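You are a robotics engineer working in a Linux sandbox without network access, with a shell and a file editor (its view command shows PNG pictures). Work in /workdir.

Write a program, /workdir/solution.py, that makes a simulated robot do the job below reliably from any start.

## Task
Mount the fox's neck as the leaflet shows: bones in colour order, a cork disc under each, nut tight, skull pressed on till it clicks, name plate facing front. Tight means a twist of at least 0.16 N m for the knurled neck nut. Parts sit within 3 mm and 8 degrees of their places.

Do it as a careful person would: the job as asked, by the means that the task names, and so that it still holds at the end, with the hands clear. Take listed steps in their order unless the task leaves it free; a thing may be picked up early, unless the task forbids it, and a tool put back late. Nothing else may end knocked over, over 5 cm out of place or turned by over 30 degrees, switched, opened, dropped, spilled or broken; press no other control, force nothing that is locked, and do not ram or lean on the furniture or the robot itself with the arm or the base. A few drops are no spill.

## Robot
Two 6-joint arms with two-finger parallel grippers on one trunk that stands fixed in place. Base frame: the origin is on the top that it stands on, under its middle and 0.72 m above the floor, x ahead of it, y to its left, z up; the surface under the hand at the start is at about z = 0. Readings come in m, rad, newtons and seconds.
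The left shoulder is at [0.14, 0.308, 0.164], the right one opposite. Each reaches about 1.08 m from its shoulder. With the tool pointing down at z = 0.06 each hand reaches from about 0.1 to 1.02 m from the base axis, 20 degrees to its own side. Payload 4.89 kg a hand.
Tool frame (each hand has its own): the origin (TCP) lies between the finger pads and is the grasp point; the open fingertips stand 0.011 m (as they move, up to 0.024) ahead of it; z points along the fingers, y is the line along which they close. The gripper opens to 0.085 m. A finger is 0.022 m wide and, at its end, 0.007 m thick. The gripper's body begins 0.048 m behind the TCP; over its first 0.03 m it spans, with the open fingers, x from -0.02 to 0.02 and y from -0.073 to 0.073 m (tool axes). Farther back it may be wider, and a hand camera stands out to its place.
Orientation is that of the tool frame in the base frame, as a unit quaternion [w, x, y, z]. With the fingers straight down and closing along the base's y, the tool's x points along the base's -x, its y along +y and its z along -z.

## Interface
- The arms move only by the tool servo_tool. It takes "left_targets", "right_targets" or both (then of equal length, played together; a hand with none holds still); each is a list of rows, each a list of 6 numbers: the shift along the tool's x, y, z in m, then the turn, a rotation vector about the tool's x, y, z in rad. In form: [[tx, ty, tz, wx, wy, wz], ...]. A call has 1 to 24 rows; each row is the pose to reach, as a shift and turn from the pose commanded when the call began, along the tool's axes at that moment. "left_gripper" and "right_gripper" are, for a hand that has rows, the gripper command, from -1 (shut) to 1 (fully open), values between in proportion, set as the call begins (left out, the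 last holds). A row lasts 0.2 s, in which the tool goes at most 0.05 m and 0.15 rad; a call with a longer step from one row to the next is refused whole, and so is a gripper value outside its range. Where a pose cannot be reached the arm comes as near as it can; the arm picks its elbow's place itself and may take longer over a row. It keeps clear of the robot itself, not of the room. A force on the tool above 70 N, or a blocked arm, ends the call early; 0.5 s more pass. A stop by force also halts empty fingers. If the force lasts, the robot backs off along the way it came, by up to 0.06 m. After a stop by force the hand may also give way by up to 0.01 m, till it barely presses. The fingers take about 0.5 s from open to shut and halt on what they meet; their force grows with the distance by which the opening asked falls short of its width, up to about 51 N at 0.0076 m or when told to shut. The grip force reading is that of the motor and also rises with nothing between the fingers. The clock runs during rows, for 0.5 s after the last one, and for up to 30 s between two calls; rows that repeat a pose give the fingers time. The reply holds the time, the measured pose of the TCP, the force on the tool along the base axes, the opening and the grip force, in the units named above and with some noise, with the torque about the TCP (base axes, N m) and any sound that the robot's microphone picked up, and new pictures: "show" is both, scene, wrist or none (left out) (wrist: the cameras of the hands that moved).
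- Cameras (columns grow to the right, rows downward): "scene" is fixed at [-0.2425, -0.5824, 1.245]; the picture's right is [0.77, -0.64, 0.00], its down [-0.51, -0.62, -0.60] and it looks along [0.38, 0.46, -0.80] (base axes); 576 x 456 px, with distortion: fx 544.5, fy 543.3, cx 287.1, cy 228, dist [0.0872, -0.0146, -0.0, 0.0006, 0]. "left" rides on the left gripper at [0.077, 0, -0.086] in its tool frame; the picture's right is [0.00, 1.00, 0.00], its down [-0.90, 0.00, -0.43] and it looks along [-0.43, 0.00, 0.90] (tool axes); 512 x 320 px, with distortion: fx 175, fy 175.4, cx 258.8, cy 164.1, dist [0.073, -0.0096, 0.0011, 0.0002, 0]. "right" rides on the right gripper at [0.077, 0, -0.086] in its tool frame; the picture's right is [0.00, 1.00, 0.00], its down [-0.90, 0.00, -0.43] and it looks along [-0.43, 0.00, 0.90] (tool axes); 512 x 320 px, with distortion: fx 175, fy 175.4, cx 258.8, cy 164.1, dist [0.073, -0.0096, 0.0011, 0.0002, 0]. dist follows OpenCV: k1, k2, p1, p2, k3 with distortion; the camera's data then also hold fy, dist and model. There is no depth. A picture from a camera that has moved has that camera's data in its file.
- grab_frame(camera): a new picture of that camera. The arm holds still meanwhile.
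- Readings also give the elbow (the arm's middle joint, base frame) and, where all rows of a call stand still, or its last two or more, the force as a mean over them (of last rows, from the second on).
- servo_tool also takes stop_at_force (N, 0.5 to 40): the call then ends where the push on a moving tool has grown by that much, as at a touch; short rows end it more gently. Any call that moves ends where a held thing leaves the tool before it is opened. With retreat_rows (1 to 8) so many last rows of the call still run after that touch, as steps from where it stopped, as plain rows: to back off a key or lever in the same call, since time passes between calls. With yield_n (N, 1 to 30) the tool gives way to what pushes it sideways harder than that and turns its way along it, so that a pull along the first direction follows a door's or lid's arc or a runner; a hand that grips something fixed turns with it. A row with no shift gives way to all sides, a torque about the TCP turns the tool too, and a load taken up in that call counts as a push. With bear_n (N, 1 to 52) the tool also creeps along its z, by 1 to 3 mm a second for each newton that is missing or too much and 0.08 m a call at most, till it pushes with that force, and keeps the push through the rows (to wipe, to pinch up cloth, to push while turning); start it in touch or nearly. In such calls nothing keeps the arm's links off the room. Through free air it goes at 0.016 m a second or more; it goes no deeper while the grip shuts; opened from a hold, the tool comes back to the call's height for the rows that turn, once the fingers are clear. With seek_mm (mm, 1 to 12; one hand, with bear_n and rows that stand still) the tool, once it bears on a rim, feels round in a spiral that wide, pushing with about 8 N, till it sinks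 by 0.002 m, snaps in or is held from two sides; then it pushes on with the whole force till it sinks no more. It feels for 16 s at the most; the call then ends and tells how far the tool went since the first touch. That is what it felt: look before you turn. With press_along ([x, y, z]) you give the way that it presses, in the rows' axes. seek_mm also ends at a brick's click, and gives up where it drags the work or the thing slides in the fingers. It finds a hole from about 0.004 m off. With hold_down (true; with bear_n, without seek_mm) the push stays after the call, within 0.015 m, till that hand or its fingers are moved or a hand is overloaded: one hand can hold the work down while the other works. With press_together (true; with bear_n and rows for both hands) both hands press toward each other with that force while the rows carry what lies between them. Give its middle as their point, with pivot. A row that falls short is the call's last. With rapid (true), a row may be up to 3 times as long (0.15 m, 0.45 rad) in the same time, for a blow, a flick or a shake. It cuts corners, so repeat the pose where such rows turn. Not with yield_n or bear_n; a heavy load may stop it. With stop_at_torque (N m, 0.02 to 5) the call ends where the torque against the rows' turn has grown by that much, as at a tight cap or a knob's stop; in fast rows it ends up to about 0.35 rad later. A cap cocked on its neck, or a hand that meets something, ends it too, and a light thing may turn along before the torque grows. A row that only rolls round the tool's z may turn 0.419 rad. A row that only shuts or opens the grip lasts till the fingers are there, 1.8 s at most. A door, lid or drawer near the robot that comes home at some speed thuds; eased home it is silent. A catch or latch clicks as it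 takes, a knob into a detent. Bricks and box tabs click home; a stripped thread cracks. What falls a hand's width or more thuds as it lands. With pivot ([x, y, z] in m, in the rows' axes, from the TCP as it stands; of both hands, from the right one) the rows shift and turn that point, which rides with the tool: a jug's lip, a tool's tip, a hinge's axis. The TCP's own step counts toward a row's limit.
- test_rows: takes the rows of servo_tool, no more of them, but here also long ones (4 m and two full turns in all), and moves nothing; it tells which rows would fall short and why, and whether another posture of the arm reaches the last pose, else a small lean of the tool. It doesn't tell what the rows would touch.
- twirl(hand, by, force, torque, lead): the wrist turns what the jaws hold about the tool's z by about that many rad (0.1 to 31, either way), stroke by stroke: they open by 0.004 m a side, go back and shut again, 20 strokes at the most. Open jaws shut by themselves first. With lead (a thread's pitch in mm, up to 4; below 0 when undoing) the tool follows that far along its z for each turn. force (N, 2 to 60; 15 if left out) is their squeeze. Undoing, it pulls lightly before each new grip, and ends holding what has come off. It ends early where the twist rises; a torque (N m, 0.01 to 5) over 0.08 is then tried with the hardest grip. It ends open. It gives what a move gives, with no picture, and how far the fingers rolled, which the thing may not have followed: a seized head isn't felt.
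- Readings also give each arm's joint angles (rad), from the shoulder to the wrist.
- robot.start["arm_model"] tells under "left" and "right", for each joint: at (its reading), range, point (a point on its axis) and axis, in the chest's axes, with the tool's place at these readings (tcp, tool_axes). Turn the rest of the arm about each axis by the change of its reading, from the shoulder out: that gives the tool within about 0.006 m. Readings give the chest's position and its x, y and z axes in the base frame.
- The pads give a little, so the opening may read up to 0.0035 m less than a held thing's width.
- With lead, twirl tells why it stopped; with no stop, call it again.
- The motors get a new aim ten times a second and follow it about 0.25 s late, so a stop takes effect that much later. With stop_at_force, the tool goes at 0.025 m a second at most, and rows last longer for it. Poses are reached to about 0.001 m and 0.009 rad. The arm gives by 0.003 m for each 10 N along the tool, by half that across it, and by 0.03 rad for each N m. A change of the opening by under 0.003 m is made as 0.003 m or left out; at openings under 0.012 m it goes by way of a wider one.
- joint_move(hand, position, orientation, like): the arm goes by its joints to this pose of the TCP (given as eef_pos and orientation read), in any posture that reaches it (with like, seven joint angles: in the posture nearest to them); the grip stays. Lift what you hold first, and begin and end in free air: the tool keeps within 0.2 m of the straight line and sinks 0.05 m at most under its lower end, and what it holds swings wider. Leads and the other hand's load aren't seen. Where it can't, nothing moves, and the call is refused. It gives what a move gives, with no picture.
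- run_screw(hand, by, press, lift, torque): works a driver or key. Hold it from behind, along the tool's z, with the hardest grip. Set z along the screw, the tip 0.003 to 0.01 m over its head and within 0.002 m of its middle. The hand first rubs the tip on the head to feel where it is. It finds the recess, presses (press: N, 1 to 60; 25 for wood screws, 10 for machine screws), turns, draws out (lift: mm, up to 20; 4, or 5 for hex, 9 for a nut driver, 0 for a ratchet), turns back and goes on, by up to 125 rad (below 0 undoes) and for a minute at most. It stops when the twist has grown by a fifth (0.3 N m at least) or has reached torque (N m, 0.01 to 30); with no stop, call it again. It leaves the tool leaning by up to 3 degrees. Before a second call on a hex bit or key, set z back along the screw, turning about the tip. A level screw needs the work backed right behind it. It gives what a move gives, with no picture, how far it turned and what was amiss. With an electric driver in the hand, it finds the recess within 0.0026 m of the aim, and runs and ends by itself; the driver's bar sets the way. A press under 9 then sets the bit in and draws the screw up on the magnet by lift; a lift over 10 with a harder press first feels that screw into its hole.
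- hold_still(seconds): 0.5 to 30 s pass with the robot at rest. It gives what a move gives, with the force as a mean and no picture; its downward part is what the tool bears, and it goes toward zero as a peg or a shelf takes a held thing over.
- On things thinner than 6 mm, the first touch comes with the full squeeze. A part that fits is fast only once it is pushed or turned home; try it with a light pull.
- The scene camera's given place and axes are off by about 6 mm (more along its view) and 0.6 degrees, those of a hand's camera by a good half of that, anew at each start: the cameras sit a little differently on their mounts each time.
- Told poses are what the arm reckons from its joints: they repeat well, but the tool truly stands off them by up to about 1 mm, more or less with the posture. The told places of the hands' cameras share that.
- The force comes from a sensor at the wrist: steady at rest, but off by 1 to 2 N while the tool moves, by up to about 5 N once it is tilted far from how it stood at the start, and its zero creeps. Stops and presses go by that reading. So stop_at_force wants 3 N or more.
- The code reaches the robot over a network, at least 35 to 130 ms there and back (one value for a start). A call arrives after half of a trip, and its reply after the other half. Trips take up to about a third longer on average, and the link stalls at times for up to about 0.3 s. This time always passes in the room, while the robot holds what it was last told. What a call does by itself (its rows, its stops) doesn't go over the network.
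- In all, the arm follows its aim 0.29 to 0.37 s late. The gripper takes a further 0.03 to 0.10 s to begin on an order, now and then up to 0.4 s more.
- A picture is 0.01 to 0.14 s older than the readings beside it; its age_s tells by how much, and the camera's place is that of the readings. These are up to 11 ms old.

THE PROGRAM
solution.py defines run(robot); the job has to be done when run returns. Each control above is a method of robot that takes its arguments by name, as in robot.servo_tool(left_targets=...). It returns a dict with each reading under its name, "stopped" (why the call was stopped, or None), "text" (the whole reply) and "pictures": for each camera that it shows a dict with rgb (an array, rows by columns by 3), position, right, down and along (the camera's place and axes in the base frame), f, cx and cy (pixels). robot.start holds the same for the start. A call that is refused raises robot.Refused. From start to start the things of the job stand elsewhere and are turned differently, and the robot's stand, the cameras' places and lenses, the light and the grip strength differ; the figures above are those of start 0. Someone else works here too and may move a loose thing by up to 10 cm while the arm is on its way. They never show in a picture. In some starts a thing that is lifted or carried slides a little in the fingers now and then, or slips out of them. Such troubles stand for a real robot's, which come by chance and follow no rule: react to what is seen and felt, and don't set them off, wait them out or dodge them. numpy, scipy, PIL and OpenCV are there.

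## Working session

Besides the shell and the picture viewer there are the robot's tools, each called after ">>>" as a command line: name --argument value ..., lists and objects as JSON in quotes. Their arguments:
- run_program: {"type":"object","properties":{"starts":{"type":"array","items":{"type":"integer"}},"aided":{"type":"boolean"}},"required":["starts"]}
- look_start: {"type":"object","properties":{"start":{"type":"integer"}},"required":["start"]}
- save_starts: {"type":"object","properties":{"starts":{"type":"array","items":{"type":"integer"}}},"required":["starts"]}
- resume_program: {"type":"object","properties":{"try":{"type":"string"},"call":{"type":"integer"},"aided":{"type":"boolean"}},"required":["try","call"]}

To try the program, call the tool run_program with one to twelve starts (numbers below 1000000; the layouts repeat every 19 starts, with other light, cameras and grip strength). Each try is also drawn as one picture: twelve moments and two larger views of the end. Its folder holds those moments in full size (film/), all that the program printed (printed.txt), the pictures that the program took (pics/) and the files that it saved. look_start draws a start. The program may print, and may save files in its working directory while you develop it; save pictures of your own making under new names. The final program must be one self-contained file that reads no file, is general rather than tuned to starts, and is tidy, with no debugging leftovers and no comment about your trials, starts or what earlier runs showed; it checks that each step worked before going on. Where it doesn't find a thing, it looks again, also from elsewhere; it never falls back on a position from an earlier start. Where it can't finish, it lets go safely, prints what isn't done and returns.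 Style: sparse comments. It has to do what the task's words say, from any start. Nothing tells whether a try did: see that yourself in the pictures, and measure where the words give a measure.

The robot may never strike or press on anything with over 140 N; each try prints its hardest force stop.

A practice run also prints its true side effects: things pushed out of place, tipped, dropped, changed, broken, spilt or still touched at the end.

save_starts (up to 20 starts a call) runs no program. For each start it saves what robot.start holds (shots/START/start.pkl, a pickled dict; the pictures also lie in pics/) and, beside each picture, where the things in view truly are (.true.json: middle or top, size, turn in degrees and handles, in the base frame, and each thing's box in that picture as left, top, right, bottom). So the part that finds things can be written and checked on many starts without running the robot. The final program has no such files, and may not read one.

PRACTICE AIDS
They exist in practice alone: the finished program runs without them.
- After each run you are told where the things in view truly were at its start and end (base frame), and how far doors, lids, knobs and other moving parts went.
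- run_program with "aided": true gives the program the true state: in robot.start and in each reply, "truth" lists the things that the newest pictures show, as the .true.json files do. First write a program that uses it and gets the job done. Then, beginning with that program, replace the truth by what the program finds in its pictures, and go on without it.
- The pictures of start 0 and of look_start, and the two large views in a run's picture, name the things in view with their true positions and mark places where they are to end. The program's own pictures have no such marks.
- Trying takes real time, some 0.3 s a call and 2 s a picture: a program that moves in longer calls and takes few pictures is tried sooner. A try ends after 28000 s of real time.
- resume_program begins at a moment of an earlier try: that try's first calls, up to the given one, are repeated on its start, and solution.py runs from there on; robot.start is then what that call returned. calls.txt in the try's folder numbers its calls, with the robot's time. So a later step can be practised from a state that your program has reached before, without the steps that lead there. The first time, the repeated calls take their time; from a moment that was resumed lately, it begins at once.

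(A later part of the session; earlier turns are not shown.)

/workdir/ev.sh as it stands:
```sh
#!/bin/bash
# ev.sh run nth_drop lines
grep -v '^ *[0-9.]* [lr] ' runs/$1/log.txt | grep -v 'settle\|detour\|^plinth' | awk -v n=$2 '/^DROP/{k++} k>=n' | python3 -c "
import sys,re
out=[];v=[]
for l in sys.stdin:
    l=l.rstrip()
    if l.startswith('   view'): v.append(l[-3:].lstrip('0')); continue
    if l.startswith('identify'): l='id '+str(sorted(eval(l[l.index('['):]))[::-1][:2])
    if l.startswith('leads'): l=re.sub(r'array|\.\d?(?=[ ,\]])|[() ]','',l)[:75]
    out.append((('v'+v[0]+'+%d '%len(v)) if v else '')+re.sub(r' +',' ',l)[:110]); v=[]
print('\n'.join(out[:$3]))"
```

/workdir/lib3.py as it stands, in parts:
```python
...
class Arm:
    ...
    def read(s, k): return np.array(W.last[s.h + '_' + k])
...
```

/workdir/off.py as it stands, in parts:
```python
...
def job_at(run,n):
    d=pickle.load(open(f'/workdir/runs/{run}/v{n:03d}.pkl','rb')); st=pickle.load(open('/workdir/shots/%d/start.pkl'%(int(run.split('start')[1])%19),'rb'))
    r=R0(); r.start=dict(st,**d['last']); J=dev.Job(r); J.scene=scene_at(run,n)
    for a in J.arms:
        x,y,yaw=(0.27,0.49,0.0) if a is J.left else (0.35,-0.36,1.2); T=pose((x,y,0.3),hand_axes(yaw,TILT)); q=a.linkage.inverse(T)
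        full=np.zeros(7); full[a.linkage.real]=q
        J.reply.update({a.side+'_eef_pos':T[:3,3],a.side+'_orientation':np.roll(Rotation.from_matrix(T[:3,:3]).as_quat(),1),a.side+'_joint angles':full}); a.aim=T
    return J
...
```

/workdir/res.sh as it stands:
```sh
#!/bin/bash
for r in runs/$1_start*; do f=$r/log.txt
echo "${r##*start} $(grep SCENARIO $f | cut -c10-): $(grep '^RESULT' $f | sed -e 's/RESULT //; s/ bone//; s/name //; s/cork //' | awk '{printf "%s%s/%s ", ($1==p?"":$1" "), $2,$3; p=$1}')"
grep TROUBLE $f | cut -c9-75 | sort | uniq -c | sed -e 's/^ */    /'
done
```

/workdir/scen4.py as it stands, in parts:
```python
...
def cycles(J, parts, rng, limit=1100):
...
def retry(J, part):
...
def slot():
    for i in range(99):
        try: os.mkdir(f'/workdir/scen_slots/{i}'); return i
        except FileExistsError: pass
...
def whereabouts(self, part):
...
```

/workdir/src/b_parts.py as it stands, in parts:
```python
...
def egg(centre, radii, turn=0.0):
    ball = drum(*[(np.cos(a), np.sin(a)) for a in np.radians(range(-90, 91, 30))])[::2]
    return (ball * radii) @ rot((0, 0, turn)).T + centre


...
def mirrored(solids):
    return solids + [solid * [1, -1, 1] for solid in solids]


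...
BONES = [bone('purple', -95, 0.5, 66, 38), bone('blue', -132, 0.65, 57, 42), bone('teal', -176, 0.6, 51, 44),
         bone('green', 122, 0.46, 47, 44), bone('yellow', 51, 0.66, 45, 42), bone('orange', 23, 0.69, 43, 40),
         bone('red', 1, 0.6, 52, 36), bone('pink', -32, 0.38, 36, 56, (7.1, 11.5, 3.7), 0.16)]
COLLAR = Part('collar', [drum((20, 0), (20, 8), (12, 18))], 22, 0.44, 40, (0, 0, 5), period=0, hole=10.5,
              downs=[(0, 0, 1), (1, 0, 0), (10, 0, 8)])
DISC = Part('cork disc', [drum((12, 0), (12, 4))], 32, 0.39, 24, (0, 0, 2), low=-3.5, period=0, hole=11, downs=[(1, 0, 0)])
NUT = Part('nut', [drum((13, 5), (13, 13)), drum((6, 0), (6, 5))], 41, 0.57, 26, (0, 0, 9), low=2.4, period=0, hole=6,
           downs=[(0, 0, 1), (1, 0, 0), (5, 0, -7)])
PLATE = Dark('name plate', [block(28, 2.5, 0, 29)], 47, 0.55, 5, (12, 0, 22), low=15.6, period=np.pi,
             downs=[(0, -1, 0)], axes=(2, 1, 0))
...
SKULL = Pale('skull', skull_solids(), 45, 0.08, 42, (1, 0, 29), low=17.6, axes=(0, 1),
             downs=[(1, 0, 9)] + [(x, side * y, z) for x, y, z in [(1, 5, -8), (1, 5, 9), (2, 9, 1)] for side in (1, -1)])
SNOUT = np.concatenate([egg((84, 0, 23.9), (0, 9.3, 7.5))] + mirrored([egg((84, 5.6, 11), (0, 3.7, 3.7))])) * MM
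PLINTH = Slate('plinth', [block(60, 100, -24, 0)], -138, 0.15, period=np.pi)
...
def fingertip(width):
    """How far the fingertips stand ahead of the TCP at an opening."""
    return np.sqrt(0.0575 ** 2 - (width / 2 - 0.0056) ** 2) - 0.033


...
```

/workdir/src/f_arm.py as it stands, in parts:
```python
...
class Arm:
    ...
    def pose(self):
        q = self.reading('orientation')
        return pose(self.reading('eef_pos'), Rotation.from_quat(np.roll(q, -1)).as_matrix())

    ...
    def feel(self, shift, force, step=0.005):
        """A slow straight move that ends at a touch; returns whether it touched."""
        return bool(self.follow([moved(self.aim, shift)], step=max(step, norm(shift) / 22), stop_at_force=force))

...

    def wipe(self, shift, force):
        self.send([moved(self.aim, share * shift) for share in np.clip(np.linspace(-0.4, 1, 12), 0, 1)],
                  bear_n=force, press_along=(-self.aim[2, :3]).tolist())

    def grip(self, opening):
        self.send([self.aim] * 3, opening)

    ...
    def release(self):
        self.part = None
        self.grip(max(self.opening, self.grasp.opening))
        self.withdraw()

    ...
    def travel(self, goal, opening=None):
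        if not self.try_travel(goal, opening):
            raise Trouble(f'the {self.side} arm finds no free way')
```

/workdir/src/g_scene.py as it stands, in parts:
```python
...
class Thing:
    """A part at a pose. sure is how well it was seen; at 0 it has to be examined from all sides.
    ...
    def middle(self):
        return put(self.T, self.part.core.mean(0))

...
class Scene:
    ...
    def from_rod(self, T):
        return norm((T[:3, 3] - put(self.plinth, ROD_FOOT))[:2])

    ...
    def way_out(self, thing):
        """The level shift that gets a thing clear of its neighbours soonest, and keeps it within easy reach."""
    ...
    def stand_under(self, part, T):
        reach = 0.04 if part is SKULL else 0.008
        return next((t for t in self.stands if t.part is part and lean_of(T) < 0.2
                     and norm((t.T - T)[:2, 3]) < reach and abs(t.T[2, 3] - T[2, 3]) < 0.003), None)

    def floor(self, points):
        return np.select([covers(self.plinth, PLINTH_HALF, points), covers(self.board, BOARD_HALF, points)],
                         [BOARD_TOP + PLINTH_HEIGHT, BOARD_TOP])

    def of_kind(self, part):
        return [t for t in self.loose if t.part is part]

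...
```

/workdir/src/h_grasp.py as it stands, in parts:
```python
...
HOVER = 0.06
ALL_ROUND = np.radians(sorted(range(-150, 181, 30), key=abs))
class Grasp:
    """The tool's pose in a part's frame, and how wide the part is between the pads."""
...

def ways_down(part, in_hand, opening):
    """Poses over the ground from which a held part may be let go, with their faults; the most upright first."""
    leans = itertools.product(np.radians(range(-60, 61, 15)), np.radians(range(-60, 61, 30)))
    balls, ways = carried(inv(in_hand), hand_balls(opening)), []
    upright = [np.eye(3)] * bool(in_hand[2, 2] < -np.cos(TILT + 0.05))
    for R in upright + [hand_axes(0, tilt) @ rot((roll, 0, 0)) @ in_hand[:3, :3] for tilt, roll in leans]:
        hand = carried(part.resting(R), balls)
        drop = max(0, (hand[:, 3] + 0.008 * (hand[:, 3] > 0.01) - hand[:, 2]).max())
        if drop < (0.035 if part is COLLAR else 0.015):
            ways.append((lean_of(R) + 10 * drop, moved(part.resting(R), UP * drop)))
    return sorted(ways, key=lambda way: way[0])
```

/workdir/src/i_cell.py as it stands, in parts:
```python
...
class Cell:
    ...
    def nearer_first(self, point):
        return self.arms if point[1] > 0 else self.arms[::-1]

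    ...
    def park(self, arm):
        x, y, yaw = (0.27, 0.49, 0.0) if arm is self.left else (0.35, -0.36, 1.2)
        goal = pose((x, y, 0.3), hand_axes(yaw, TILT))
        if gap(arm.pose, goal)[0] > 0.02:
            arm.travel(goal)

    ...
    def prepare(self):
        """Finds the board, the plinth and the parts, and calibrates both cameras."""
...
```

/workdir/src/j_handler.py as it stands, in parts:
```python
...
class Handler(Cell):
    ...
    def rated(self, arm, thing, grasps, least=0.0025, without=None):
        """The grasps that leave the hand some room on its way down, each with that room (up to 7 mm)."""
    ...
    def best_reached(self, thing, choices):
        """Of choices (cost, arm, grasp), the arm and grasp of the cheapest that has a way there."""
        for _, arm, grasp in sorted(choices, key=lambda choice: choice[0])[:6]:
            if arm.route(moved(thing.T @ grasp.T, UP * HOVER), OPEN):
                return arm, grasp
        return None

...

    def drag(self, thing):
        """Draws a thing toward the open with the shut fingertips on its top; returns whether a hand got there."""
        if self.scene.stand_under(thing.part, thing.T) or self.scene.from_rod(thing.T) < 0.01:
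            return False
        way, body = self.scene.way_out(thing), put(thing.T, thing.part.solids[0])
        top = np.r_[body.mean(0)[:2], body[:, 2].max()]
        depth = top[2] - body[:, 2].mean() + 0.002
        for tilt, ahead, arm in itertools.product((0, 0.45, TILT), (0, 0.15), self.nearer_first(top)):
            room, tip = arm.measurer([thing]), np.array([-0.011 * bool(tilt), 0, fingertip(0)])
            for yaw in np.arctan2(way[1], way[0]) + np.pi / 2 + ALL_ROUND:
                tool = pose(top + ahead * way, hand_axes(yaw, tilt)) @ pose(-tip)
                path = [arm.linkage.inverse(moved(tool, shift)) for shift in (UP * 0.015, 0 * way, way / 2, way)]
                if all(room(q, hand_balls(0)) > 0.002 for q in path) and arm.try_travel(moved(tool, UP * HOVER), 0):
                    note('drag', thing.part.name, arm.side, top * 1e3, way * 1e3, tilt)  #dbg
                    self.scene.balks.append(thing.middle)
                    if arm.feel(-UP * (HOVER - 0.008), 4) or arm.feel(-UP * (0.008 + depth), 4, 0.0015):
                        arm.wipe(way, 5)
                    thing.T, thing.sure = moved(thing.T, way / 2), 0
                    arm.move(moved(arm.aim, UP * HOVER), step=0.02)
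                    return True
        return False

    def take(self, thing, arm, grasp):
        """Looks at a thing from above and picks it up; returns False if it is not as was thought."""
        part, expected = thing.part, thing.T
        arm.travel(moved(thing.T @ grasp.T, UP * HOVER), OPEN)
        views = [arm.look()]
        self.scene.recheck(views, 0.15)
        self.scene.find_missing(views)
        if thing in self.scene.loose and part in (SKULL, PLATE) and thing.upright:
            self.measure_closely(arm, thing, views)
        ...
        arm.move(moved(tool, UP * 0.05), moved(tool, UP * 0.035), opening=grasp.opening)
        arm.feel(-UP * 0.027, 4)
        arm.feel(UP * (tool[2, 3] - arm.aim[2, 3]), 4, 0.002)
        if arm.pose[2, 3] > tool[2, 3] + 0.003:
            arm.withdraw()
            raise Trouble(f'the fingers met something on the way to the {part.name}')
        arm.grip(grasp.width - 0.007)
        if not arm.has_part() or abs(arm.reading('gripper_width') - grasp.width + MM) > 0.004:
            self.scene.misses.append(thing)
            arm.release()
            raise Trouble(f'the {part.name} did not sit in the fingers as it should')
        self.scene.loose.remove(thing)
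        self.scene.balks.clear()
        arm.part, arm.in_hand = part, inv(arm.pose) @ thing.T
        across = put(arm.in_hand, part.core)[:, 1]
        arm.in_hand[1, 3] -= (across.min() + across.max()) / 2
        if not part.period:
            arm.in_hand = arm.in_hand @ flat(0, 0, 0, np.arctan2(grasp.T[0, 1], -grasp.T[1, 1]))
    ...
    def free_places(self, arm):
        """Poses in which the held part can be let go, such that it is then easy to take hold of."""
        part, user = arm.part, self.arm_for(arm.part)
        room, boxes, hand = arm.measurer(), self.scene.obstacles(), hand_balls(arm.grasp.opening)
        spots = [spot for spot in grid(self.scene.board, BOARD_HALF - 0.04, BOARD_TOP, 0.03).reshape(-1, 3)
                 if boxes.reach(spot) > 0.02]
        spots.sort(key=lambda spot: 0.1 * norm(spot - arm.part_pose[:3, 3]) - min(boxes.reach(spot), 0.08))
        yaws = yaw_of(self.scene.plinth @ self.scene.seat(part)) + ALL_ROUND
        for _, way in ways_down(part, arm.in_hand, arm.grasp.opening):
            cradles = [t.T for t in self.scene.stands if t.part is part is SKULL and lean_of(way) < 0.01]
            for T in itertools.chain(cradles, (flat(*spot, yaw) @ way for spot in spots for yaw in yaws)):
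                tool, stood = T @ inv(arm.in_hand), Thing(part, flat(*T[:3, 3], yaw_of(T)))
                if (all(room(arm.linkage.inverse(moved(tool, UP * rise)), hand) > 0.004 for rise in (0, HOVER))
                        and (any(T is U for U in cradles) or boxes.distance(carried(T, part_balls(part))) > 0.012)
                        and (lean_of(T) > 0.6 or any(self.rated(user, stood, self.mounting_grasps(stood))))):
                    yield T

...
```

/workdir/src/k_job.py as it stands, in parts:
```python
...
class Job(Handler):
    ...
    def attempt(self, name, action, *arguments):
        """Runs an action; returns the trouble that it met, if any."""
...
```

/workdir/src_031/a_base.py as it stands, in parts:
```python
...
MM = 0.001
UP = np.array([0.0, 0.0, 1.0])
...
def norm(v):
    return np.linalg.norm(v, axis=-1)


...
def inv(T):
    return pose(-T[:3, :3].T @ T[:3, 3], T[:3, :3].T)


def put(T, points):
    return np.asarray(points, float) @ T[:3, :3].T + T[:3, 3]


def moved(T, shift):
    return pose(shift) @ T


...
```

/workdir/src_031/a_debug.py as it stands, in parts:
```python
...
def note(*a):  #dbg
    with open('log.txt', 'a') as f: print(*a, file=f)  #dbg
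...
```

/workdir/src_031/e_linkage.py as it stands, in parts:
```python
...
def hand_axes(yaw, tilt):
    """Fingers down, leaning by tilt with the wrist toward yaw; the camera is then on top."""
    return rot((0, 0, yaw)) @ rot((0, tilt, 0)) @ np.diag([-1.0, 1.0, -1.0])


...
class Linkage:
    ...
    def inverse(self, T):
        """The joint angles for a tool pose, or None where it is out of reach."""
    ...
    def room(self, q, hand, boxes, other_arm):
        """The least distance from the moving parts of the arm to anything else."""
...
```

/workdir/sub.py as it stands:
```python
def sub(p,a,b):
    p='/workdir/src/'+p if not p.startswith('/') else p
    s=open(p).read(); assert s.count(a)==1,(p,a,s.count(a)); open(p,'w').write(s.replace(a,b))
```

```bash
cd /workdir && cat > e.py <<'E'
from sub import sub
import re
s=open('src/j_handler.py').read()
a=s.index('    def drag(self'); b=s.index('    def take(self')
new='''    def drag(self, thing):
        """Pinches a thing anyhow and draws it toward the open; returns whether a hand got there."""
        if self.scene.stand_under(thing.part, thing.T) or self.scene.from_rod(thing.T) < 0.01:
            return False
        way = self.scene.way_out(thing)
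        grasps = list(rough_grasps(thing, self.scene.floor(thing.middle), way))
        drawn = Thing(thing.part, moved(thing.T, way))
        choice = self.best_reached(thing, [(-round(spare / 0.003), arm, grasp) for arm in self.nearer_first(thing.middle)
                                           for spare, grasp in self.rated(arm, thing, grasps, -0.0015)
                                           if any(self.rated(arm, drawn, [grasp], 0, thing))])
        if not choice:
            return False
        arm, grasp = choice
        note('drag', thing.part.name, arm.side, thing.middle * 1e3, way * 1e3, 'width %.0f' % (grasp.width * 1e3))  #dbg
        arm.travel(moved(thing.T @ grasp.T, UP * HOVER), grasp.opening)
        self.scene.balks.append(thing.middle)
        arm.grasp, thing.T, thing.sure = grasp, moved(thing.T, way / 2), 0
        arm.feel(-UP * HOVER, 4, 0.003)
        arm.grip(0)
        arm.feel(way + UP * 0.003, 8)
        arm.release()
        return True

'''
open('src/j_handler.py','w').write(s[:a]+new+s[b:])
sub('h_grasp.py','''def ways_down(''','''def rough_grasps(thing, floor, way):
    """Grasps round the whole of a thing, some of them off its middle along a way."""
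    low = np.r_[thing.middle[:2], max(floor + MM, thing.middle[2] - 0.007)]
    for share, tilt, yaw in itertools.product((0, 0.15, 0.3), (0, 0.45), np.arctan2(way[1], way[0]) + ALL_ROUND):
        tips = pose(low + share * way, hand_axes(yaw, tilt))
        across = put(inv(tips) @ thing.T, thing.part.core)[:, 1]
        T = tips @ pose((0.011 * bool(tilt), (across.min() + across.max()) / 2, -fingertip(0)))
        yield Grasp(thing.part, inv(thing.T) @ T, np.ptp(across))


def ways_down(''')
s=open('src/f_arm.py').read()
a=s.index('    def wipe('); b=s.index('    def grip(')
open('src/f_arm.py','w').write(s[:a]+s[b:])
sub('j_handler.py','''            self.scene.misses.append(thing)
            arm.release()''','''            self.scene.misses += [thing] * (part is not SKULL)
            arm.release()''')
sub('j_handler.py','''                if (all(room(arm.linkage.inverse(moved(tool, UP * rise)), hand) > 0.004 for rise in (0, HOVER))
''','''                needs = (tool, 0.004), (moved(tool, UP * HOVER), 0.004), (tool @ pose(-UP * HOVER), 0.01)
                if (all(room(arm.linkage.inverse(U), hand) > need for U, need in needs)
''')
sub('b_parts.py','egg((84, 0, 23.9), (0, 9.3, 7.5))] + mirrored([egg((84, 5.6, 11), (0, 3.7, 3.7))]','egg((91, 0, 23.2), (0, 9, 7))] + mirrored([egg((91, 5, 11.7), (0, 3.7, 3.7))]')
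E
python3 e.py && cat > scen6.py <<'E'
def drag_test(J, part):
    J.until = 1e9; t = J.whereabouts(part); [J.park(a) for a in J.arms]; m = t.middle
    if J.drag(t): note('RESULT dragged', '%.0f' % (norm(J.whereabouts(part).middle - m) * 1e3), part.name[:4])
def run(robot):
    n = slot(); J = Job(robot); J.one_disc = True; J.prepare(); note('SCENARIO', n); rng = np.random.default_rng(n + 10)
    if n == 0: return cycles(J, [SKULL] * 6, rng)
    if n == 2: return cycles(J, [b for b in BONES[3::4] for _ in range(6)], rng)
    if n == 3: return cycles(J, [PLATE] * 8, rng)
    for part in (BONES[2], COLLAR, NUT): J.attempt('d', drag_test, J, part)
    for part in (PLATE, DISC):
        J.until = 1e9; h = J.whereabouts(part).T[:3, 3].copy()
        if retry(J, part): J.attempt('drop', drop, J, part, h, rng); J.attempt('d', drag_test, J, part)
    cycles(J, [SKULL] * 4, rng, 500)
E
rm -rf scen_slots; mkdir scen_slots; chmod 777 scen_slots; ./build.sh "scen4.py scen6.py"; cat > t32.py <<'E'
from off import *
J=job_at('034_start120',11)
for part in (BONES[2],COLLAR,NUT):
    t=J.scene.of_kind(part)[0]; way=J.scene.way_out(t); g=list(dev.rough_grasps(t,J.scene.floor(t.middle),way)); t0=time.time()
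    print(part.name,way,len(g),[len(list(J.rated(a,t,g,-0.0015))) for a in J.arms],(t.T@g[0].T)[:3,3],g[0].width,time.time()-t0)
E
python3 t32.py 2>&1 | head
```

```text
2205 solution.py
teal bone [0.01 0.04 0.  ] 72 [6, 72] [ 0.45 -0.29  0.03] 0.04123216319083174 0.37386536598205566
collar [0.04 0.   0.  ] 72 [10, 36] [0.41 0.08 0.03] 0.04 0.2766695022583008
nut [0.03 0.03 0.  ] 72 [23, 63] [ 0.44 -0.    0.04] 0.026000000000000002 0.38257384300231934
```

>>> run_program --starts '[122,123,124,125]' --aided true

```text
start 122: the program ran to its end; ended at 1225 s after 552 calls; force stops 0; side effects: vixen pink is still touched; picture: runs/035_start122/film.png
truly, at the start (base frame, m): slate plinth middle [0.29, 0.11, 0.126], turned -90.0 degrees; wooden collar middle [0.425, 0.326, 0.018], turned 5.0 degrees; cork disc middle [0.22, 0.275, 0.02], turned -90.0 degrees; purple neck bone middle [0.367, -0.401, 0.018], turned -90.0 degrees; cork disc middle [0.22, 0.335, 0.02], turned -90.0 degrees; blue neck bone middle [0.291, -0.308, 0.018], turned -90.0 degrees; cork disc middle [0.22, 0.395, 0.02], turned -90.0 degrees; teal neck bone middle [0.443, -0.305, 0.018], turned -90.0 degrees; cork disc middle [0.28, 0.275, 0.02], turned -90.0 degrees; green neck bone middle [0.215, -0.303, 0.018], turned -90.0 degrees; cork disc middle [0.28, 0.335, 0.02], turned -90.0 degrees; yellow neck bone middle [0.376, -0.292, 0.018], turned 135.0 degrees; cork disc middle [0.28, 0.395, 0.02], turned -90.0 degrees; orange neck bone middle [0.215, -0.389, 0.018], turned -90.0 degrees; cork disc middle [0.34, 0.275, 0.02], turned -90.0 degrees; red neck bone middle [0.215, -0.206, 0.018], turned -90.0 degrees
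truly, at the end (base frame, m): slate plinth middle [0.289, 0.11, 0.126], turned -91.0 degrees; wooden collar middle [0.425, 0.326, 0.018], turned 5.0 degrees; cork disc middle [0.22, 0.275, 0.02], turned -90.0 degrees; purple neck bone middle [0.367, -0.401, 0.018], turned -90.0 degrees; blue neck bone middle [0.291, -0.308, 0.018], turned -90.0 degrees; cork disc middle [0.22, 0.395, 0.02], turned -90.0 degrees; teal neck bone middle [0.443, -0.305, 0.018], turned -90.0 degrees; cork disc middle [0.28, 0.275, 0.02], turned -90.0 degrees; green neck bone middle [0.354, -0.096, 0.018], turned -120.0 degrees; cork disc middle [0.28, 0.335, 0.02], turned -90.0 degrees; yellow neck bone middle [0.376, -0.292, 0.018], turned 135.0 degrees; cork disc middle [0.28, 0.395, 0.02], turned -90.0 degrees; orange neck bone middle [0.215, -0.389, 0.018], turned -90.0 degrees; cork disc middle [0.34, 0.275, 0.02], turned -90.0 degrees; red neck bone middle [0.204, -0.207, 0.018], turned -123.0 degrees; cork disc middle [0.34, 0.335, 0.02], turned -90.0 degrees

start 123: the program ran to its end; ended at 959 s after 316 calls; force stops 1, the hardest at 70 N; side effects: none; picture: runs/035_start123/film.png
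truly, at the start (base frame, m): slate plinth middle [0.29, 0.11, 0.126], turned -90.0 degrees; wooden collar middle [0.395, 0.298, 0.018], turned -26.0 degrees; cork disc middle [0.22, 0.275, 0.02], turned -90.0 degrees; purple neck bone middle [0.367, -0.401, 0.018], turned -90.0 degrees; cork disc middle [0.22, 0.335, 0.02], turned -90.0 degrees; blue neck bone middle [0.291, -0.308, 0.018], turned -90.0 degrees; cork disc middle [0.22, 0.395, 0.02], turned -90.0 degrees; teal neck bone middle [0.443, -0.305, 0.018], turned -90.0 degrees; cork disc middle [0.28, 0.275, 0.02], turned -90.0 degrees; green neck bone middle [0.215, -0.303, 0.018], turned -90.0 degrees; cork disc middle [0.28, 0.335, 0.02], turned -90.0 degrees; yellow neck bone middle [0.367, -0.302, 0.018], turned -90.0 degrees; cork disc middle [0.28, 0.395, 0.02], turned -90.0 degrees; orange neck bone middle [0.215, -0.389, 0.018], turned -90.0 degrees; cork disc middle [0.34, 0.275, 0.02], turned -90.0 degrees; red neck bone middle [0.215, -0.206, 0.018], turned -90.0 degrees
truly, at the end (base frame, m): slate plinth middle [0.29, 0.11, 0.126], turned -90.0 degrees; wooden collar middle [0.435, 0.298, 0.018], turned -28.0 degrees; cork disc middle [0.22, 0.275, 0.02], turned -90.0 degrees; purple neck bone middle [0.367, -0.401, 0.018], turned -90.0 degrees; cork disc middle [0.22, 0.335, 0.02], turned -90.0 degrees; blue neck bone middle [0.291, -0.308, 0.018], turned -90.0 degrees; cork disc middle [0.22, 0.395, 0.02], turned -90.0 degrees; teal neck bone middle [0.472, -0.285, 0.018], turned -100.0 degrees; cork disc middle [0.28, 0.275, 0.02], turned -90.0 degrees; green neck bone middle [0.215, -0.303, 0.018], turned -90.0 degrees; cork disc middle [0.28, 0.335, 0.02], turned -90.0 degrees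; yellow neck bone middle [0.367, -0.302, 0.018], turned -90.0 degrees; cork disc middle [0.28, 0.395, 0.02], turned -90.0 degrees; orange neck bone middle [0.215, -0.389, 0.018], turned -90.0 degrees; cork disc middle [0.34, 0.275, 0.02], turned -90.0 degrees; red neck bone middle [0.215, -0.206, 0.018], turned -90.0 degrees

start 124: the program ran to its end; ended at 1497 s after 603 calls; force stops 0; side effects: none; picture: runs/035_start124/film.png
truly, at the start (base frame, m): slate plinth middle [0.29, 0.11, 0.126], turned -90.0 degrees; wooden collar middle [0.372, 0.423, 0.018], turned 65.0 degrees; cork disc middle [0.22, 0.275, 0.02], turned -90.0 degrees; purple neck bone middle [0.367, -0.401, 0.018], turned -90.0 degrees; cork disc middle [0.22, 0.335, 0.02], turned -90.0 degrees; blue neck bone middle [0.291, -0.308, 0.018], turned -90.0 degrees; cork disc middle [0.22, 0.395, 0.02], turned -90.0 degrees; teal neck bone middle [0.443, -0.305, 0.018], turned -90.0 degrees; cork disc middle [0.28, 0.275, 0.02], turned -90.0 degrees; green neck bone middle [0.215, -0.303, 0.018], turned -90.0 degrees; cork disc middle [0.28, 0.335, 0.02], turned -90.0 degrees; yellow neck bone middle [0.367, -0.302, 0.018], turned -90.0 degrees; cork disc middle [0.28, 0.395, 0.02], turned -90.0 degrees; orange neck bone middle [0.215, -0.389, 0.018], turned -90.0 degrees; cork disc middle [0.34, 0.275, 0.02], turned -90.0 degrees; red neck bone middle [0.215, -0.206, 0.018], turned -90.0 degrees
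truly, at the end (base frame, m): slate plinth middle [0.29, 0.11, 0.126], turned -90.0 degrees; wooden collar middle [0.372, 0.423, 0.018], turned 65.0 degrees; cork disc middle [0.22, 0.275, 0.02], turned -90.0 degrees; purple neck bone middle [0.367, -0.401, 0.018], turned -90.0 degrees; cork disc middle [0.22, 0.335, 0.02], turned -90.0 degrees; blue neck bone middle [0.291, -0.308, 0.018], turned -90.0 degrees; cork disc middle [0.22, 0.395, 0.02], turned -90.0 degrees; teal neck bone middle [0.443, -0.305, 0.018], turned -90.0 degrees; cork disc middle [0.28, 0.275, 0.02], turned -90.0 degrees; green neck bone middle [0.215, -0.303, 0.018], turned -90.0 degrees; cork disc middle [0.28, 0.335, 0.02], turned -90.0 degrees; yellow neck bone middle [0.367, -0.302, 0.018], turned -90.0 degrees; cork disc middle [0.28, 0.395, 0.02], turned -90.0 degrees; orange neck bone middle [0.215, -0.389, 0.018], turned -90.0 degrees; cork disc middle [0.34, 0.275, 0.02], turned -90.0 degrees; red neck bone middle [0.215, -0.206, 0.018], turned -90.0 degrees

start 125: the program ran to its end; ended at 1089 s after 349 calls; force stops 0; side effects: none; picture: runs/035_start125/film.png
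truly, at the start (base frame, m): slate plinth middle [0.29, 0.11, 0.126], turned -90.0 degrees; wooden collar middle [0.397, 0.334, 0.018], turned 73.0 degrees; cork disc middle [0.22, 0.275, 0.02], turned -90.0 degrees; purple neck bone middle [0.367, -0.401, 0.018], turned -90.0 degrees; cork disc middle [0.22, 0.335, 0.02], turned -90.0 degrees; blue neck bone middle [0.291, -0.308, 0.018], turned -90.0 degrees; cork disc middle [0.22, 0.395, 0.02], turned -90.0 degrees; teal neck bone middle [0.46, -0.314, 0.018], turned -70.0 degrees; cork disc middle [0.28, 0.275, 0.02], turned -90.0 degrees; green neck bone middle [0.215, -0.303, 0.018], turned -90.0 degrees; cork disc middle [0.28, 0.335, 0.02], turned -90.0 degrees; yellow neck bone middle [0.357, -0.307, 0.018], turned 157.0 degrees; cork disc middle [0.28, 0.395, 0.02], turned -90.0 degrees; orange neck bone middle [0.215, -0.389, 0.018], turned -90.0 degrees; cork disc middle [0.34, 0.275, 0.02], turned -90.0 degrees; red neck bone middle [0.215, -0.206, 0.018], turned -90.0 degrees
truly, at the end (base frame, m): slate plinth middle [0.29, 0.11, 0.126], turned -90.0 degrees; wooden collar middle [0.397, 0.334, 0.018], turned 73.0 degrees; cork disc middle [0.22, 0.275, 0.02], turned -90.0 degrees; purple neck bone middle [0.367, -0.401, 0.018], turned -90.0 degrees; cork disc middle [0.22, 0.335, 0.02], turned -90.0 degrees; blue neck bone middle [0.291, -0.308, 0.018], turned -90.0 degrees; cork disc middle [0.22, 0.395, 0.02], turned -90.0 degrees; teal neck bone middle [0.46, -0.314, 0.018], turned -70.0 degrees; cork disc middle [0.28, 0.275, 0.02], turned -90.0 degrees; green neck bone middle [0.215, -0.303, 0.018], turned -90.0 degrees; yellow neck bone middle [0.357, -0.307, 0.018], turned 157.0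 degrees; orange neck bone middle [0.215, -0.389, 0.018], turned -90.0 degrees; cork disc middle [0.34, 0.275, 0.02], turned -90.0 degrees; red neck bone middle [0.215, -0.206, 0.018], turned -90.0 degrees; cork disc middle [0.34, 0.335, 0.02], turned -90.0 degrees; pink neck bone middle [0.291, -0.386, 0.018], turned -90.0 degrees
```

```bash
cd /workdir; ./res.sh 035 | head -30
```

```text
122 2: green 1/100 1/142 1/99 1/47 1/98 1/131 pink 2/119 1/98 1/107 1/165 
    1 the fingers met something on the way to the pink bone 
123 1: dragged 38/teal 41/coll 41/nut 18/name skull 0/527 
    1 late
    3 the skull did not sit in the fingers as it should 
124 3: plate 1/351 1/62 3/461 0/528 
    3 it slipped out of the fingers 
    1 late
    1 the name plate did not sit in the fingers as it should 
125 0: skull 3/491 1/84 0/416 
    7 the skull did not sit in the fingers as it should 
```

```bash
cd /workdir && for s in 123 125; do echo == $s; grep -A7 '^lay ready skull\|^take skull' runs/035_start$s/log.txt | grep -v 'view\|^--\|detour' | awk '/^lay|^take|^TROUB/{print substr($0,1,100); n=0; next} {n++; if(n==4||n==5) print "     " substr($0,1,110)}' ; done | head -90; grep -n -B3 -A3 'above 70\|force on the tool' runs/035_start123/log.txt | grep -v 'changed by as much' | grep -i 'stopped' | cut -c1-300 | head
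```

```text
== 123
take skull [431.  139.9  11.6] [ 0.1 -0.1 90.3] yaw -1.57 tilt 0.00
      426.2 l 3 T [430.7 140.5  52.3] e [-0.2 -0.4  0.7] F [0.9 0.2 0.9] w 41.9
      428.6 l 8 P [431.1 140.2  70.9] e [0.2 0.  0. ] F [ 0.2 -0.3 -0.3] w 41.9
lay ready skull left of 30 width 18.0
      508.6 l 6 T [293.9 154.4 129. ] e [-0.7  0.2  0.3] F [ 0.7 -0.6  0.5] w 84.8
take skull [342.1  61.4  33.4] [-2.5  2.4 87.8] yaw -1.61 tilt -0.00
      517.9 l 3 T [345.4 153.   59.4] e [-0.1 -0.1 -0. ] F [ 0.8 -0.5  2.2] w 27.2
      519.5 l 3 T [345.4 153.   59.3] e [-0.1 -0.1 -0.1] F [ 0.7 -0.4  1.7] w 44.8
TROUBLE the skull did not sit in the fingers as it should 
lay ready skull left of 18 width 21.6
take skull [326.7  67.6  37.5] [ 13.6  25.6 101.6] yaw -1.32 tilt -0.00
      675.4 l 3 T [311.1 158.7  64. ] e [ 0.3  0.1 -0. ] F [ 0.8 -0.2  0.9] w 27.2
      677.0 l 3 T [311.1 158.7  64. ] e [ 0.3  0.1 -0. ] F [-0.1 -0.8  0.7] w 48.0
TROUBLE the skull did not sit in the fingers as it should 
lay ready skull left of 22 width 18.0
      836.0 l 5 T [374.3 176.  128.9] e [-0.3 -0.   0.2] F [-0.3  0.2  0.5] w 84.8 stops so far: 1, the hardest at 
      838.1 l 5 T [326.1 164.2 118.9] e [ 0.1 -0.2  0.1] F [ 1.6 -0.3  1.1] w 84.8 stops so far: 1, the hardest at 
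take skull [348.3  74.5  33.4] [ -3.2   2.2 103.2] yaw 1.80 tilt 0.00
      845.2 l 3 T [326.9 163.7  59. ] e [-0.2 -0.2 -0. ] F [ 0.3 -0.1  1.1] w 27.5 stops so far: 1, the hardest at 
      846.9 l 3 T [326.9 163.7  59. ] e [-0.2 -0.2 -0. ] F [ 0.3 -0.5  0.5] w 44.2 stops so far: 1, the hardest at 
TROUBLE the skull did not sit in the fingers as it should 
== 125
take skull [430.3 140.2  10.9] [ 0.3 -0.2 90.3] yaw -1.57 tilt 0.00
       92.5 l 3 T [430.1 140.9  50.8] e [-0.3 -0.1 -0.1] F [0.5 0.3 0.2] w 42.0
       94.8 l 8 P [429.8 140.   71.2] e [-0.5 -0.1  0.2] F [ 0.4 -0.3 -0.8] w 42.0
lay ready skull left of 24 width 22.3
take skull [369.9 132.4  14.1] [20.1 27.7 95.2] yaw 1.72 tilt -0.30
      172.7 l 3 T [365.3 225.6  47.9] e [ 0.1 -0.  -0.1] F [0.  0.7 0.6] w 24.8
      175.1 l 8 P [364.4 132.1  74.2] e [-0.2  0.4  0.2] F [ 0.1  0.1 -0.1] w 24.8
lay ready skull right of 24 width 18.0
      266.1 r 6 T [ 379.  -187.2  104.9] e [-0.2 -0.1  0.1] F [-0.4 -0.8 -0.3] w 85.2
take skull [380.2 -82.6   9.3] [  2.2   4.1 -62.1] yaw -1.09 tilt 0.03
      275.4 r 3 T [ 423.1 -164.2   33.8] e [ 0.  -0.1  0.6] F [-0.1 -1.3  1.1] w 27.2
      276.9 r 3 T [ 423.  -164.    32.6] e [-0.1  0.1 -0.6] F [-0.2 -0.5 -0.3] w 44.0
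TROUBLE the skull did not sit in the fingers as it should 
lay ready skull right of 24 width 18.0
      416.8 r 6 T [ 388.7 -183.9  105.2] e [ 0.3 -0.3  0. ] F [0.1 0.  0. ] w 85.2
take skull [383.  -78.8   9.7] [  2.2   4.4 -58.9] yaw -1.03 tilt 0.03
      426.5 r 3 T [ 431.2 -158.1   33.2] e [ 0.4 -0.2 -0. ] F [-0.1 -0.7 -0.2] w 27.2
      428.2 r 3 T [ 431.2 -158.1   33.1] e [ 0.4 -0.2 -0.1] F [-0.1 -0.9 -0.7] w 43.6
TROUBLE the skull did not sit in the fingers as it should 
take skull [394.7 -74.3   9.2] [  1.    4.9 -28.6] yaw 2.64 tilt -0.09
      580.7 l 3 T [399.  -76.3  49. ] e [ 0.3 -0.2  0. ] F [-0.1  0.1  0.6] w 42.0
      583.0 l 8 P [394.5 -73.9  69.2] e [0.1 0.  0. ] F [-0.4 -0.8 -1.9] w 42.0
take skull [384.6 102.3   9.4] [  7.8  15.3 103.7] yaw -1.33 tilt -0.05
      667.7 l 3 T [393.7 107.1  48.6] e [ 0.  -0.4  0.6] F [-0.7  0.3  1.2] w 42.0
      670.0 l 8 P [384.9 102.6  68.8] e [ 0.5  0.  -0.1] F [-0.3 -0.3 -0.5] w 42.0
lay ready skull left of 14 width 18.0
      746.5 l 5 T [299.  177.  123.8] e [-0.2 -0.4 -0.2] F [-0.1 -0.1  0.4] w 85.2
take skull [319.4  87.6  32.8] [ -3.4   2.4 103.4] yaw -1.34 tilt -0.06
      753.6 l 3 T [298.3 177.6  58.2] e [ 0.5 -0.2  0.2] F [-0.3 -0.6  1.2] w 26.8
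      755.2 l 3 T [298.3 177.6  58.2] e [ 0.5 -0.2  0.2] F [ 0.  -0.9  0.8] w 44.4
TROUBLE the skull did not sit in the fingers as it should 
lay ready skull left of 13 width 18.0
      830.0 l 5 T [297.1 178.5 119.9] e [0.3 0.5 0.3] F [-0.1 -0.7  0.6] w 85.2
take skull [319.   87.8  32.7] [ -2.5   2.4 103.2] yaw -1.34 tilt -0.29
      837.3 l 3 T [298.3 177.6  60.4] e [ 0.5 -0.7 -0.4] F [ 0.  -1.2  0.1] w 28.8
      838.8 l 3 T [298.3 177.6  60.3] e [ 0.5 -0.7 -0.5] F [-0.1 -0.8 -0.1] w 44.0
TROUBLE the skull did not sit in the fingers as it should 
lay ready skull left of 13 width 18.0
      912.2 l 5 T [297.2 176.1 118.9] e [-0.6 -0.2  0.1] F [ 0.  -0.2  0.4] w 84.8
take skull [319.3  88.   33. ] [ -2.7   2.5 103.6] yaw -1.33 tilt 0.00
      919.5 l 3 T [298.2 177.1  59.5] e [0.2 0.  0.5] F [-0.4  0.1  1. ] w 26.8
      921.0 l 3 T [298.2 177.1  59.4] e [0.2 0.  0.4] F [-0.3 -0.2  0.7] w 44.4
TROUBLE the skull did not sit in the fingers as it should 
lay ready skull left of 13 width 18.0
      995.7 l 5 T [297.1 176.6 118.2] e [-0.1  0.1 -0.4] F [-0.2  0.2  0.6] w 85.2
take skull [319.3  87.9  33.1] [ -2.7   2.9 103.7] yaw -1.33 tilt -0.00
     1003.0 l 3 T [298.2 176.5  58.8] e [ 0.2 -0.4  0.1] F [-0.2  0.3  1.7] w 27.2
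     1004.5 l 3 T [298.1 176.5  58.7] e [ 0.1 -0.4  0. ] F [-0.1  0.   1.3] w 44.0
TROUBLE the skull did not sit in the fingers as it should 
lay ready skull left of 13 width 18.0
     1078.3 l 5 T [297.2 176.5 118.9] e [-0.2  0.1 -0.2] F [ 0.3 -0.1  1.3] w 85.2
take skull [320.5  88.6  33.3] [ -3.5   1.5 104.4] yaw -1.32 tilt -0.00
     1085.6 l 3 T [297.5 177.4  59. ] e [ 0.3  0.1 -0.2] F [0.4 0.3 1.2] w 26.8
     1087.2 l 3 T [297.6 177.4  59. ] e [ 0.4  0.1 -0.2] F [ 0.3 -0.2  1.2] w 44.4
TROUBLE the skull did not sit in the fingers as it should 
339: 755.5 l 10 T [342.2  86.3 100. ] e [-35.5   0.1  13.1] F [-0.2  0.4 26.5] w 25.0 8 stops so far: 1, the hardest at 70 N stopped in row 3 (left hand): the force on the tool passed its limit at 70 N (the readings are from after the stop); the commanded pose is now the measured one
```

```bash
cd /workdir && ./ev.sh 035_start123 1 50; echo; ./ev.sh 035_start124 1 100
```

```text
DROP name plate [217.2 76.4 111.3]
v30+5 id [(0.71, 0), (0.53, 4)]
found name plate [217.1 76.7 9. ] yaw 79 lean 0 sure 0.71
drag name plate left [217.1 76.7 23.5] [-10.4 -38.6 0. ] width 52
v35+5 id [(0.83, 0), (0.76, 1)]
found name plate [200.5 69.4 9. ] yaw 15 lean 0 sure 0.83
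RESULT dragged 18 name
v40+1 take cork disc [340.6 334.6 18. ] [0. 0. 0.] yaw 0.08 tilt 0.87
v41+1 in hand cork disc [ 0.7 -0.3 -1.2] [-0. 0.2 -0. ] 0.77
DROP cork disc [356.6 109.4 137. ]
v42+5 id [(0.83, 0), (0.36, 90)]
found cork disc [363.1 109.3 9. ] yaw 0 lean 0 sure 0.83
v47+3 measured closely 0.86
take skull [431. 139.9 11.6] [ 0.1 -0.1 90.3] yaw -1.57 tilt 0.00
v50+1 in hand skull [-0.2 -0.1 -0.4] [0.1 1.1 0.4] 0.67
DROP skull [343.8 83.5 241.2]
v51+5 id [(0.84, 2), (0.83, 3)]
found skull [341.5 61.1 32.4] yaw 88 lean 3 sure 0.84
lay ready skull left of 30 width 18.0
v56+1 doubt cork disc [362.9 109.7 9. ] 0.43
v57+2 measured closely 0.68
take skull [342.1 61.4 33.4] [-2.5 2.4 87.8] yaw -1.61 tilt -0.00
TROUBLE the skull did not sit in the fingers as it should
v59+5 id [(0.8, 3), (0.79, 2)]
found skull [340.9 61.3 32.7] yaw 88 lean 3 sure 0.80
drag skull left [341.7 73.4 61. ] [40. 0. 0.] width 46
v64+5 id [(0.8, 25), (0.8, 25)]
found skull [326.7 67.6 37.5] yaw 104 lean 25 sure 0.80
lay ready skull left of 18 width 21.6
v69+1 take skull [326.7 67.6 37.5] [ 13.6 25.6 101.6] yaw -1.32 tilt -0.00
TROUBLE the skull did not sit in the fingers as it should
v70+5 id [(0.78, 32), (0.64, 150)]
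found skull [324.9 66.3 39.5] yaw 106 lean 33 sure 0.78
drag skull left [336.1 83. 62.8] [40. 0. 0.] width 46
v75+5 id [(0.86, 3), (0.86, 3)]
found skull [347.6 75.3 32.7] yaw 103 lean 3 sure 0.86
lay ready skull left of 22 width 18.0
v80+1 doubt cork disc [363.3 109.4 9. ] 0.04
v81+1 measured closely 0.78
take skull [348.3 74.5 33.4] [ -3.2 2.2 103.2] yaw 1.80 tilt 0.00
TROUBLE the skull did not sit in the fingers as it should
v82+5 id [(0.82, 3), (0.82, 3)]
found skull [347.9 75.3 32.9] yaw 104 lean 3 sure 0.82
drag skull left [345.1 87.2 61.2] [40. 0. 0.] width 47
v87+2 TROUBLE late
RESULT skull 0 527

DROP name plate [230.9 142.7 106.2]
v15+5 id [(0.73, 0), (0.68, 1)]
found name plate [233.2 141.7 33. ] yaw 49 lean 0 sure 0.73
lay ready name plate left of 48 width 56.0
v20+3 measured closely 0.62
take name plate [233. 142.1 33. ] [ 0. 0. 49.5] yaw -0.71 tilt 0.00
put down name plate [ 334. -124. 9.] yaw 90 lean 0
v23+5 id [(1.06, 4), (0.95, 0)]
found name plate [ 337.2 -123.5 8.5] yaw 90 lean 4 sure 1.06
lay ready name plate right of 86 width 56.2
v28+1 take name plate [ 337.5 -123.9 8.5] [-3.4 -3. 90.5] yaw -3.13 tilt 0.00
put down name plate [448. 57.6 9. ] yaw 60 lean 0
v29+5 id [(0.87, 6), (0.83, 6)]
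found name plate [446.6 58.6 8.8] yaw 61 lean 7 sure 0.87
lay ready name plate left of 62 width 56.8
v34+1 take name plate [446.6 58.6 8.8] [-5.3 -5.1 61. ] yaw -0.51 tilt 0.45
put down name plate [394. -94. 9.] yaw 90 lean 0
v35+5 id [(1.06, 3), (0.95, 0)]
found name plate [395.4 -94.3 8.9] yaw 89 lean 4 sure 1.06
lay ready name plate right of 83 width 56.2
v40+1 take name plate [396.4 -94.5 8.9] [-3.3 -2.6 89.8] yaw 3.14 tilt 0.00
put down name plate [448. 57.6 9. ] yaw 60 lean 0
v41+5 id [(0.86, 0), (0.5, 168)]
found name plate [445.1 59.4 9. ] yaw 60 lean 0 sure 0.86
v46+3 measured closely 0.60
take name plate [445.5 58.5 9. ] [ 0. 0. 59.9] yaw -2.10 tilt 0.00
v49+1 in hand name plate [-1. -0.1 -0.7] [-0.1 -1. -0.3] 0.82
RESULT name plate 1 351
DROP name plate [303. 185.2 112.3]
v50+5 id [(0.81, 0), (0.64, 3)]
found name plate [302.5 184. 33. ] yaw 67 lean 0 sure 0.81
v55+3 measured closely 0.57
take name plate [302.9 183.4 33. ] [ 0. 0. 67.1] yaw -1.97 tilt 0.00
v58+1 in hand name plate [-1.4 0. -0.6] [ 0. -1. 0.1] 0.80
RESULT name plate 1 62
DROP name plate [220.4 90.2 122.3]
v59+5 id [(0.71, 65), (0.7, 64)]
found name plate [202.4 85.9 11.9] yaw 91 lean 65 sure 0.71
lay ready name plate left of 7 width 56.1
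v64+1 lay ready name plate left of 2 width 56.1
v65+1 take name plate [206.2 86.3 11.9] [50.2 51.4 78.1] yaw 0.00 tilt 0.05
put down name plate [ 346. -105. 10.] yaw -121 lean 18
v66+5 id [(1.03, 90), (1.03, 90)]
found name plate [ 345. -103.9 11.5] yaw -118 lean 90 sure 1.03
lay ready name plate right of 33 width 56.0
v71+1 take name plate [ 344.4 -104.3 11.5] [ 52.9 -90.2 -90.2] yaw 2.63 tilt 0.80
TROUBLE it slipped out of the fingers
v72+5 id [(0.99, 90), (0.99, 90)]
found name plate [ 344.5 -103.9 11.5] yaw -119 lean 90 sure 0.99
lay ready name plate right of 33 width 56.0
v77+1 take name plate [ 344.1 -104.7 11.5] [ 52.7 -90.4 -90.4] yaw 2.63 tilt 0.80
put down name plate [ 418. -212.4 9. ] yaw 60 lean 0
v78+5 id [(0.9, 0), (0.51, 76)]
found name plate [ 417.5 -211.3 9. ] yaw 61 lean 0 sure 0.90
lay ready name plate right of 62 width 56.0
v83+3 measured closely 0.56
take name plate [ 418.2 -212.4 9. ] [ 0. 0. 60.4] yaw 2.63 tilt 0.00
put down name plate [394. -64. 9.] yaw 90 lean 0
v86+5 id [(1.07, 3), (0.96, 0)]
found name plate [395. -64.3 8.6] yaw 89 lean 4 sure 1.07
lay ready name plate right of 78 width 56.3
v91+1 take name plate [395.6 -64.4 8.6] [-3.3 -2.4 90.2] yaw -3.14 tilt 0.00
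put down name plate [448. 57.6 9. ] yaw 60 lean 0
v92+5 id [(0.85, 0), (0.8, 2)]
found name plate [446.3 58.7 9. ] yaw 60 lean 0 sure 0.85
v97+3 measured closely 0.57
take name plate [446.8 57.8 9. ] [ 0. 0. 60.1] yaw -2.09 tilt 0.00
TROUBLE it slipped out of the fingers
v100+5 id [(0.86, 0), (0.46, 169)]
found name plate [447.8 58.8 9. ] yaw 60 lean 0 sure 0.86
v105+3 measured closely 0.58
take name plate [448. 58.1 9. ] [ 0. 0. 59.9] yaw -2.10 tilt 0.00
v108+1 in hand name plate [-1. -0.1 -0.6] [-0.1 -1. -0.5] 0.83
RESULT name plate 3 461
DROP name plate [223.9 177.5 99.2]
v109+5 id [(0.73, 0), (0.6, 3)]
found name plate [224.5 178.3 9. ] yaw 88 lean 0 sure 0.73
lay ready name plate left of 11 width 5.0
v114+3 measured closely 0.42
take name plate [224. 177.5 9. ] [ 0. 0. 87.3] yaw 1.52 tilt 0.00
put down name plate [ 334. -124. 9.] yaw 90 lean 0
TROUBLE it slipped out of the fingers
v117+5 id [(1.0, 3), (0.99, 3)]
found name plate [278.2 -30.2 8.9] yaw 76 lean 3 sure 1.00
lay ready name plate right of 42 width 6.6
v122+1 take name plate [278.1 -30.1 8.9] [-2.7 -2.1 76.5] yaw 1.34 tilt -0.00
put down name plate [424. 326. 9.] yaw 90 lean 0
v123+5 id [(1.08, 3), (1.02, 5)]
found name plate [423.7 326.2 9.1] yaw 90 lean 4 sure 1.08
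lay ready name plate left of 74 width 56.1
v128+1 take name plate [423.7 326. 9.1] [-2.9 -2.6 90.5] yaw 0.01 tilt -0.00
put down name plate [424. 326. 9.] yaw 90 lean 0
v129+5 id [(1.08, 3), (1.02, 5)]
found name plate [424.1 326.1 9.3] yaw 89 lean 4 sure 1.08
lay ready name plate left of 74 width 56.4
v134+1 take name plate [424.2 326. 9.3] [-3.5 -2.2 89.5] yaw -0.01 tilt 0.00
put down name plate [424. 326. 9.] yaw 90 lean 0
v135+5 id [(1.07, 90), (1.07, 90)]
found name plate [425.8 326.4 11.5] yaw 91 lean 90 sure 1.07
lay ready name plate right of 36 width 56.0
```

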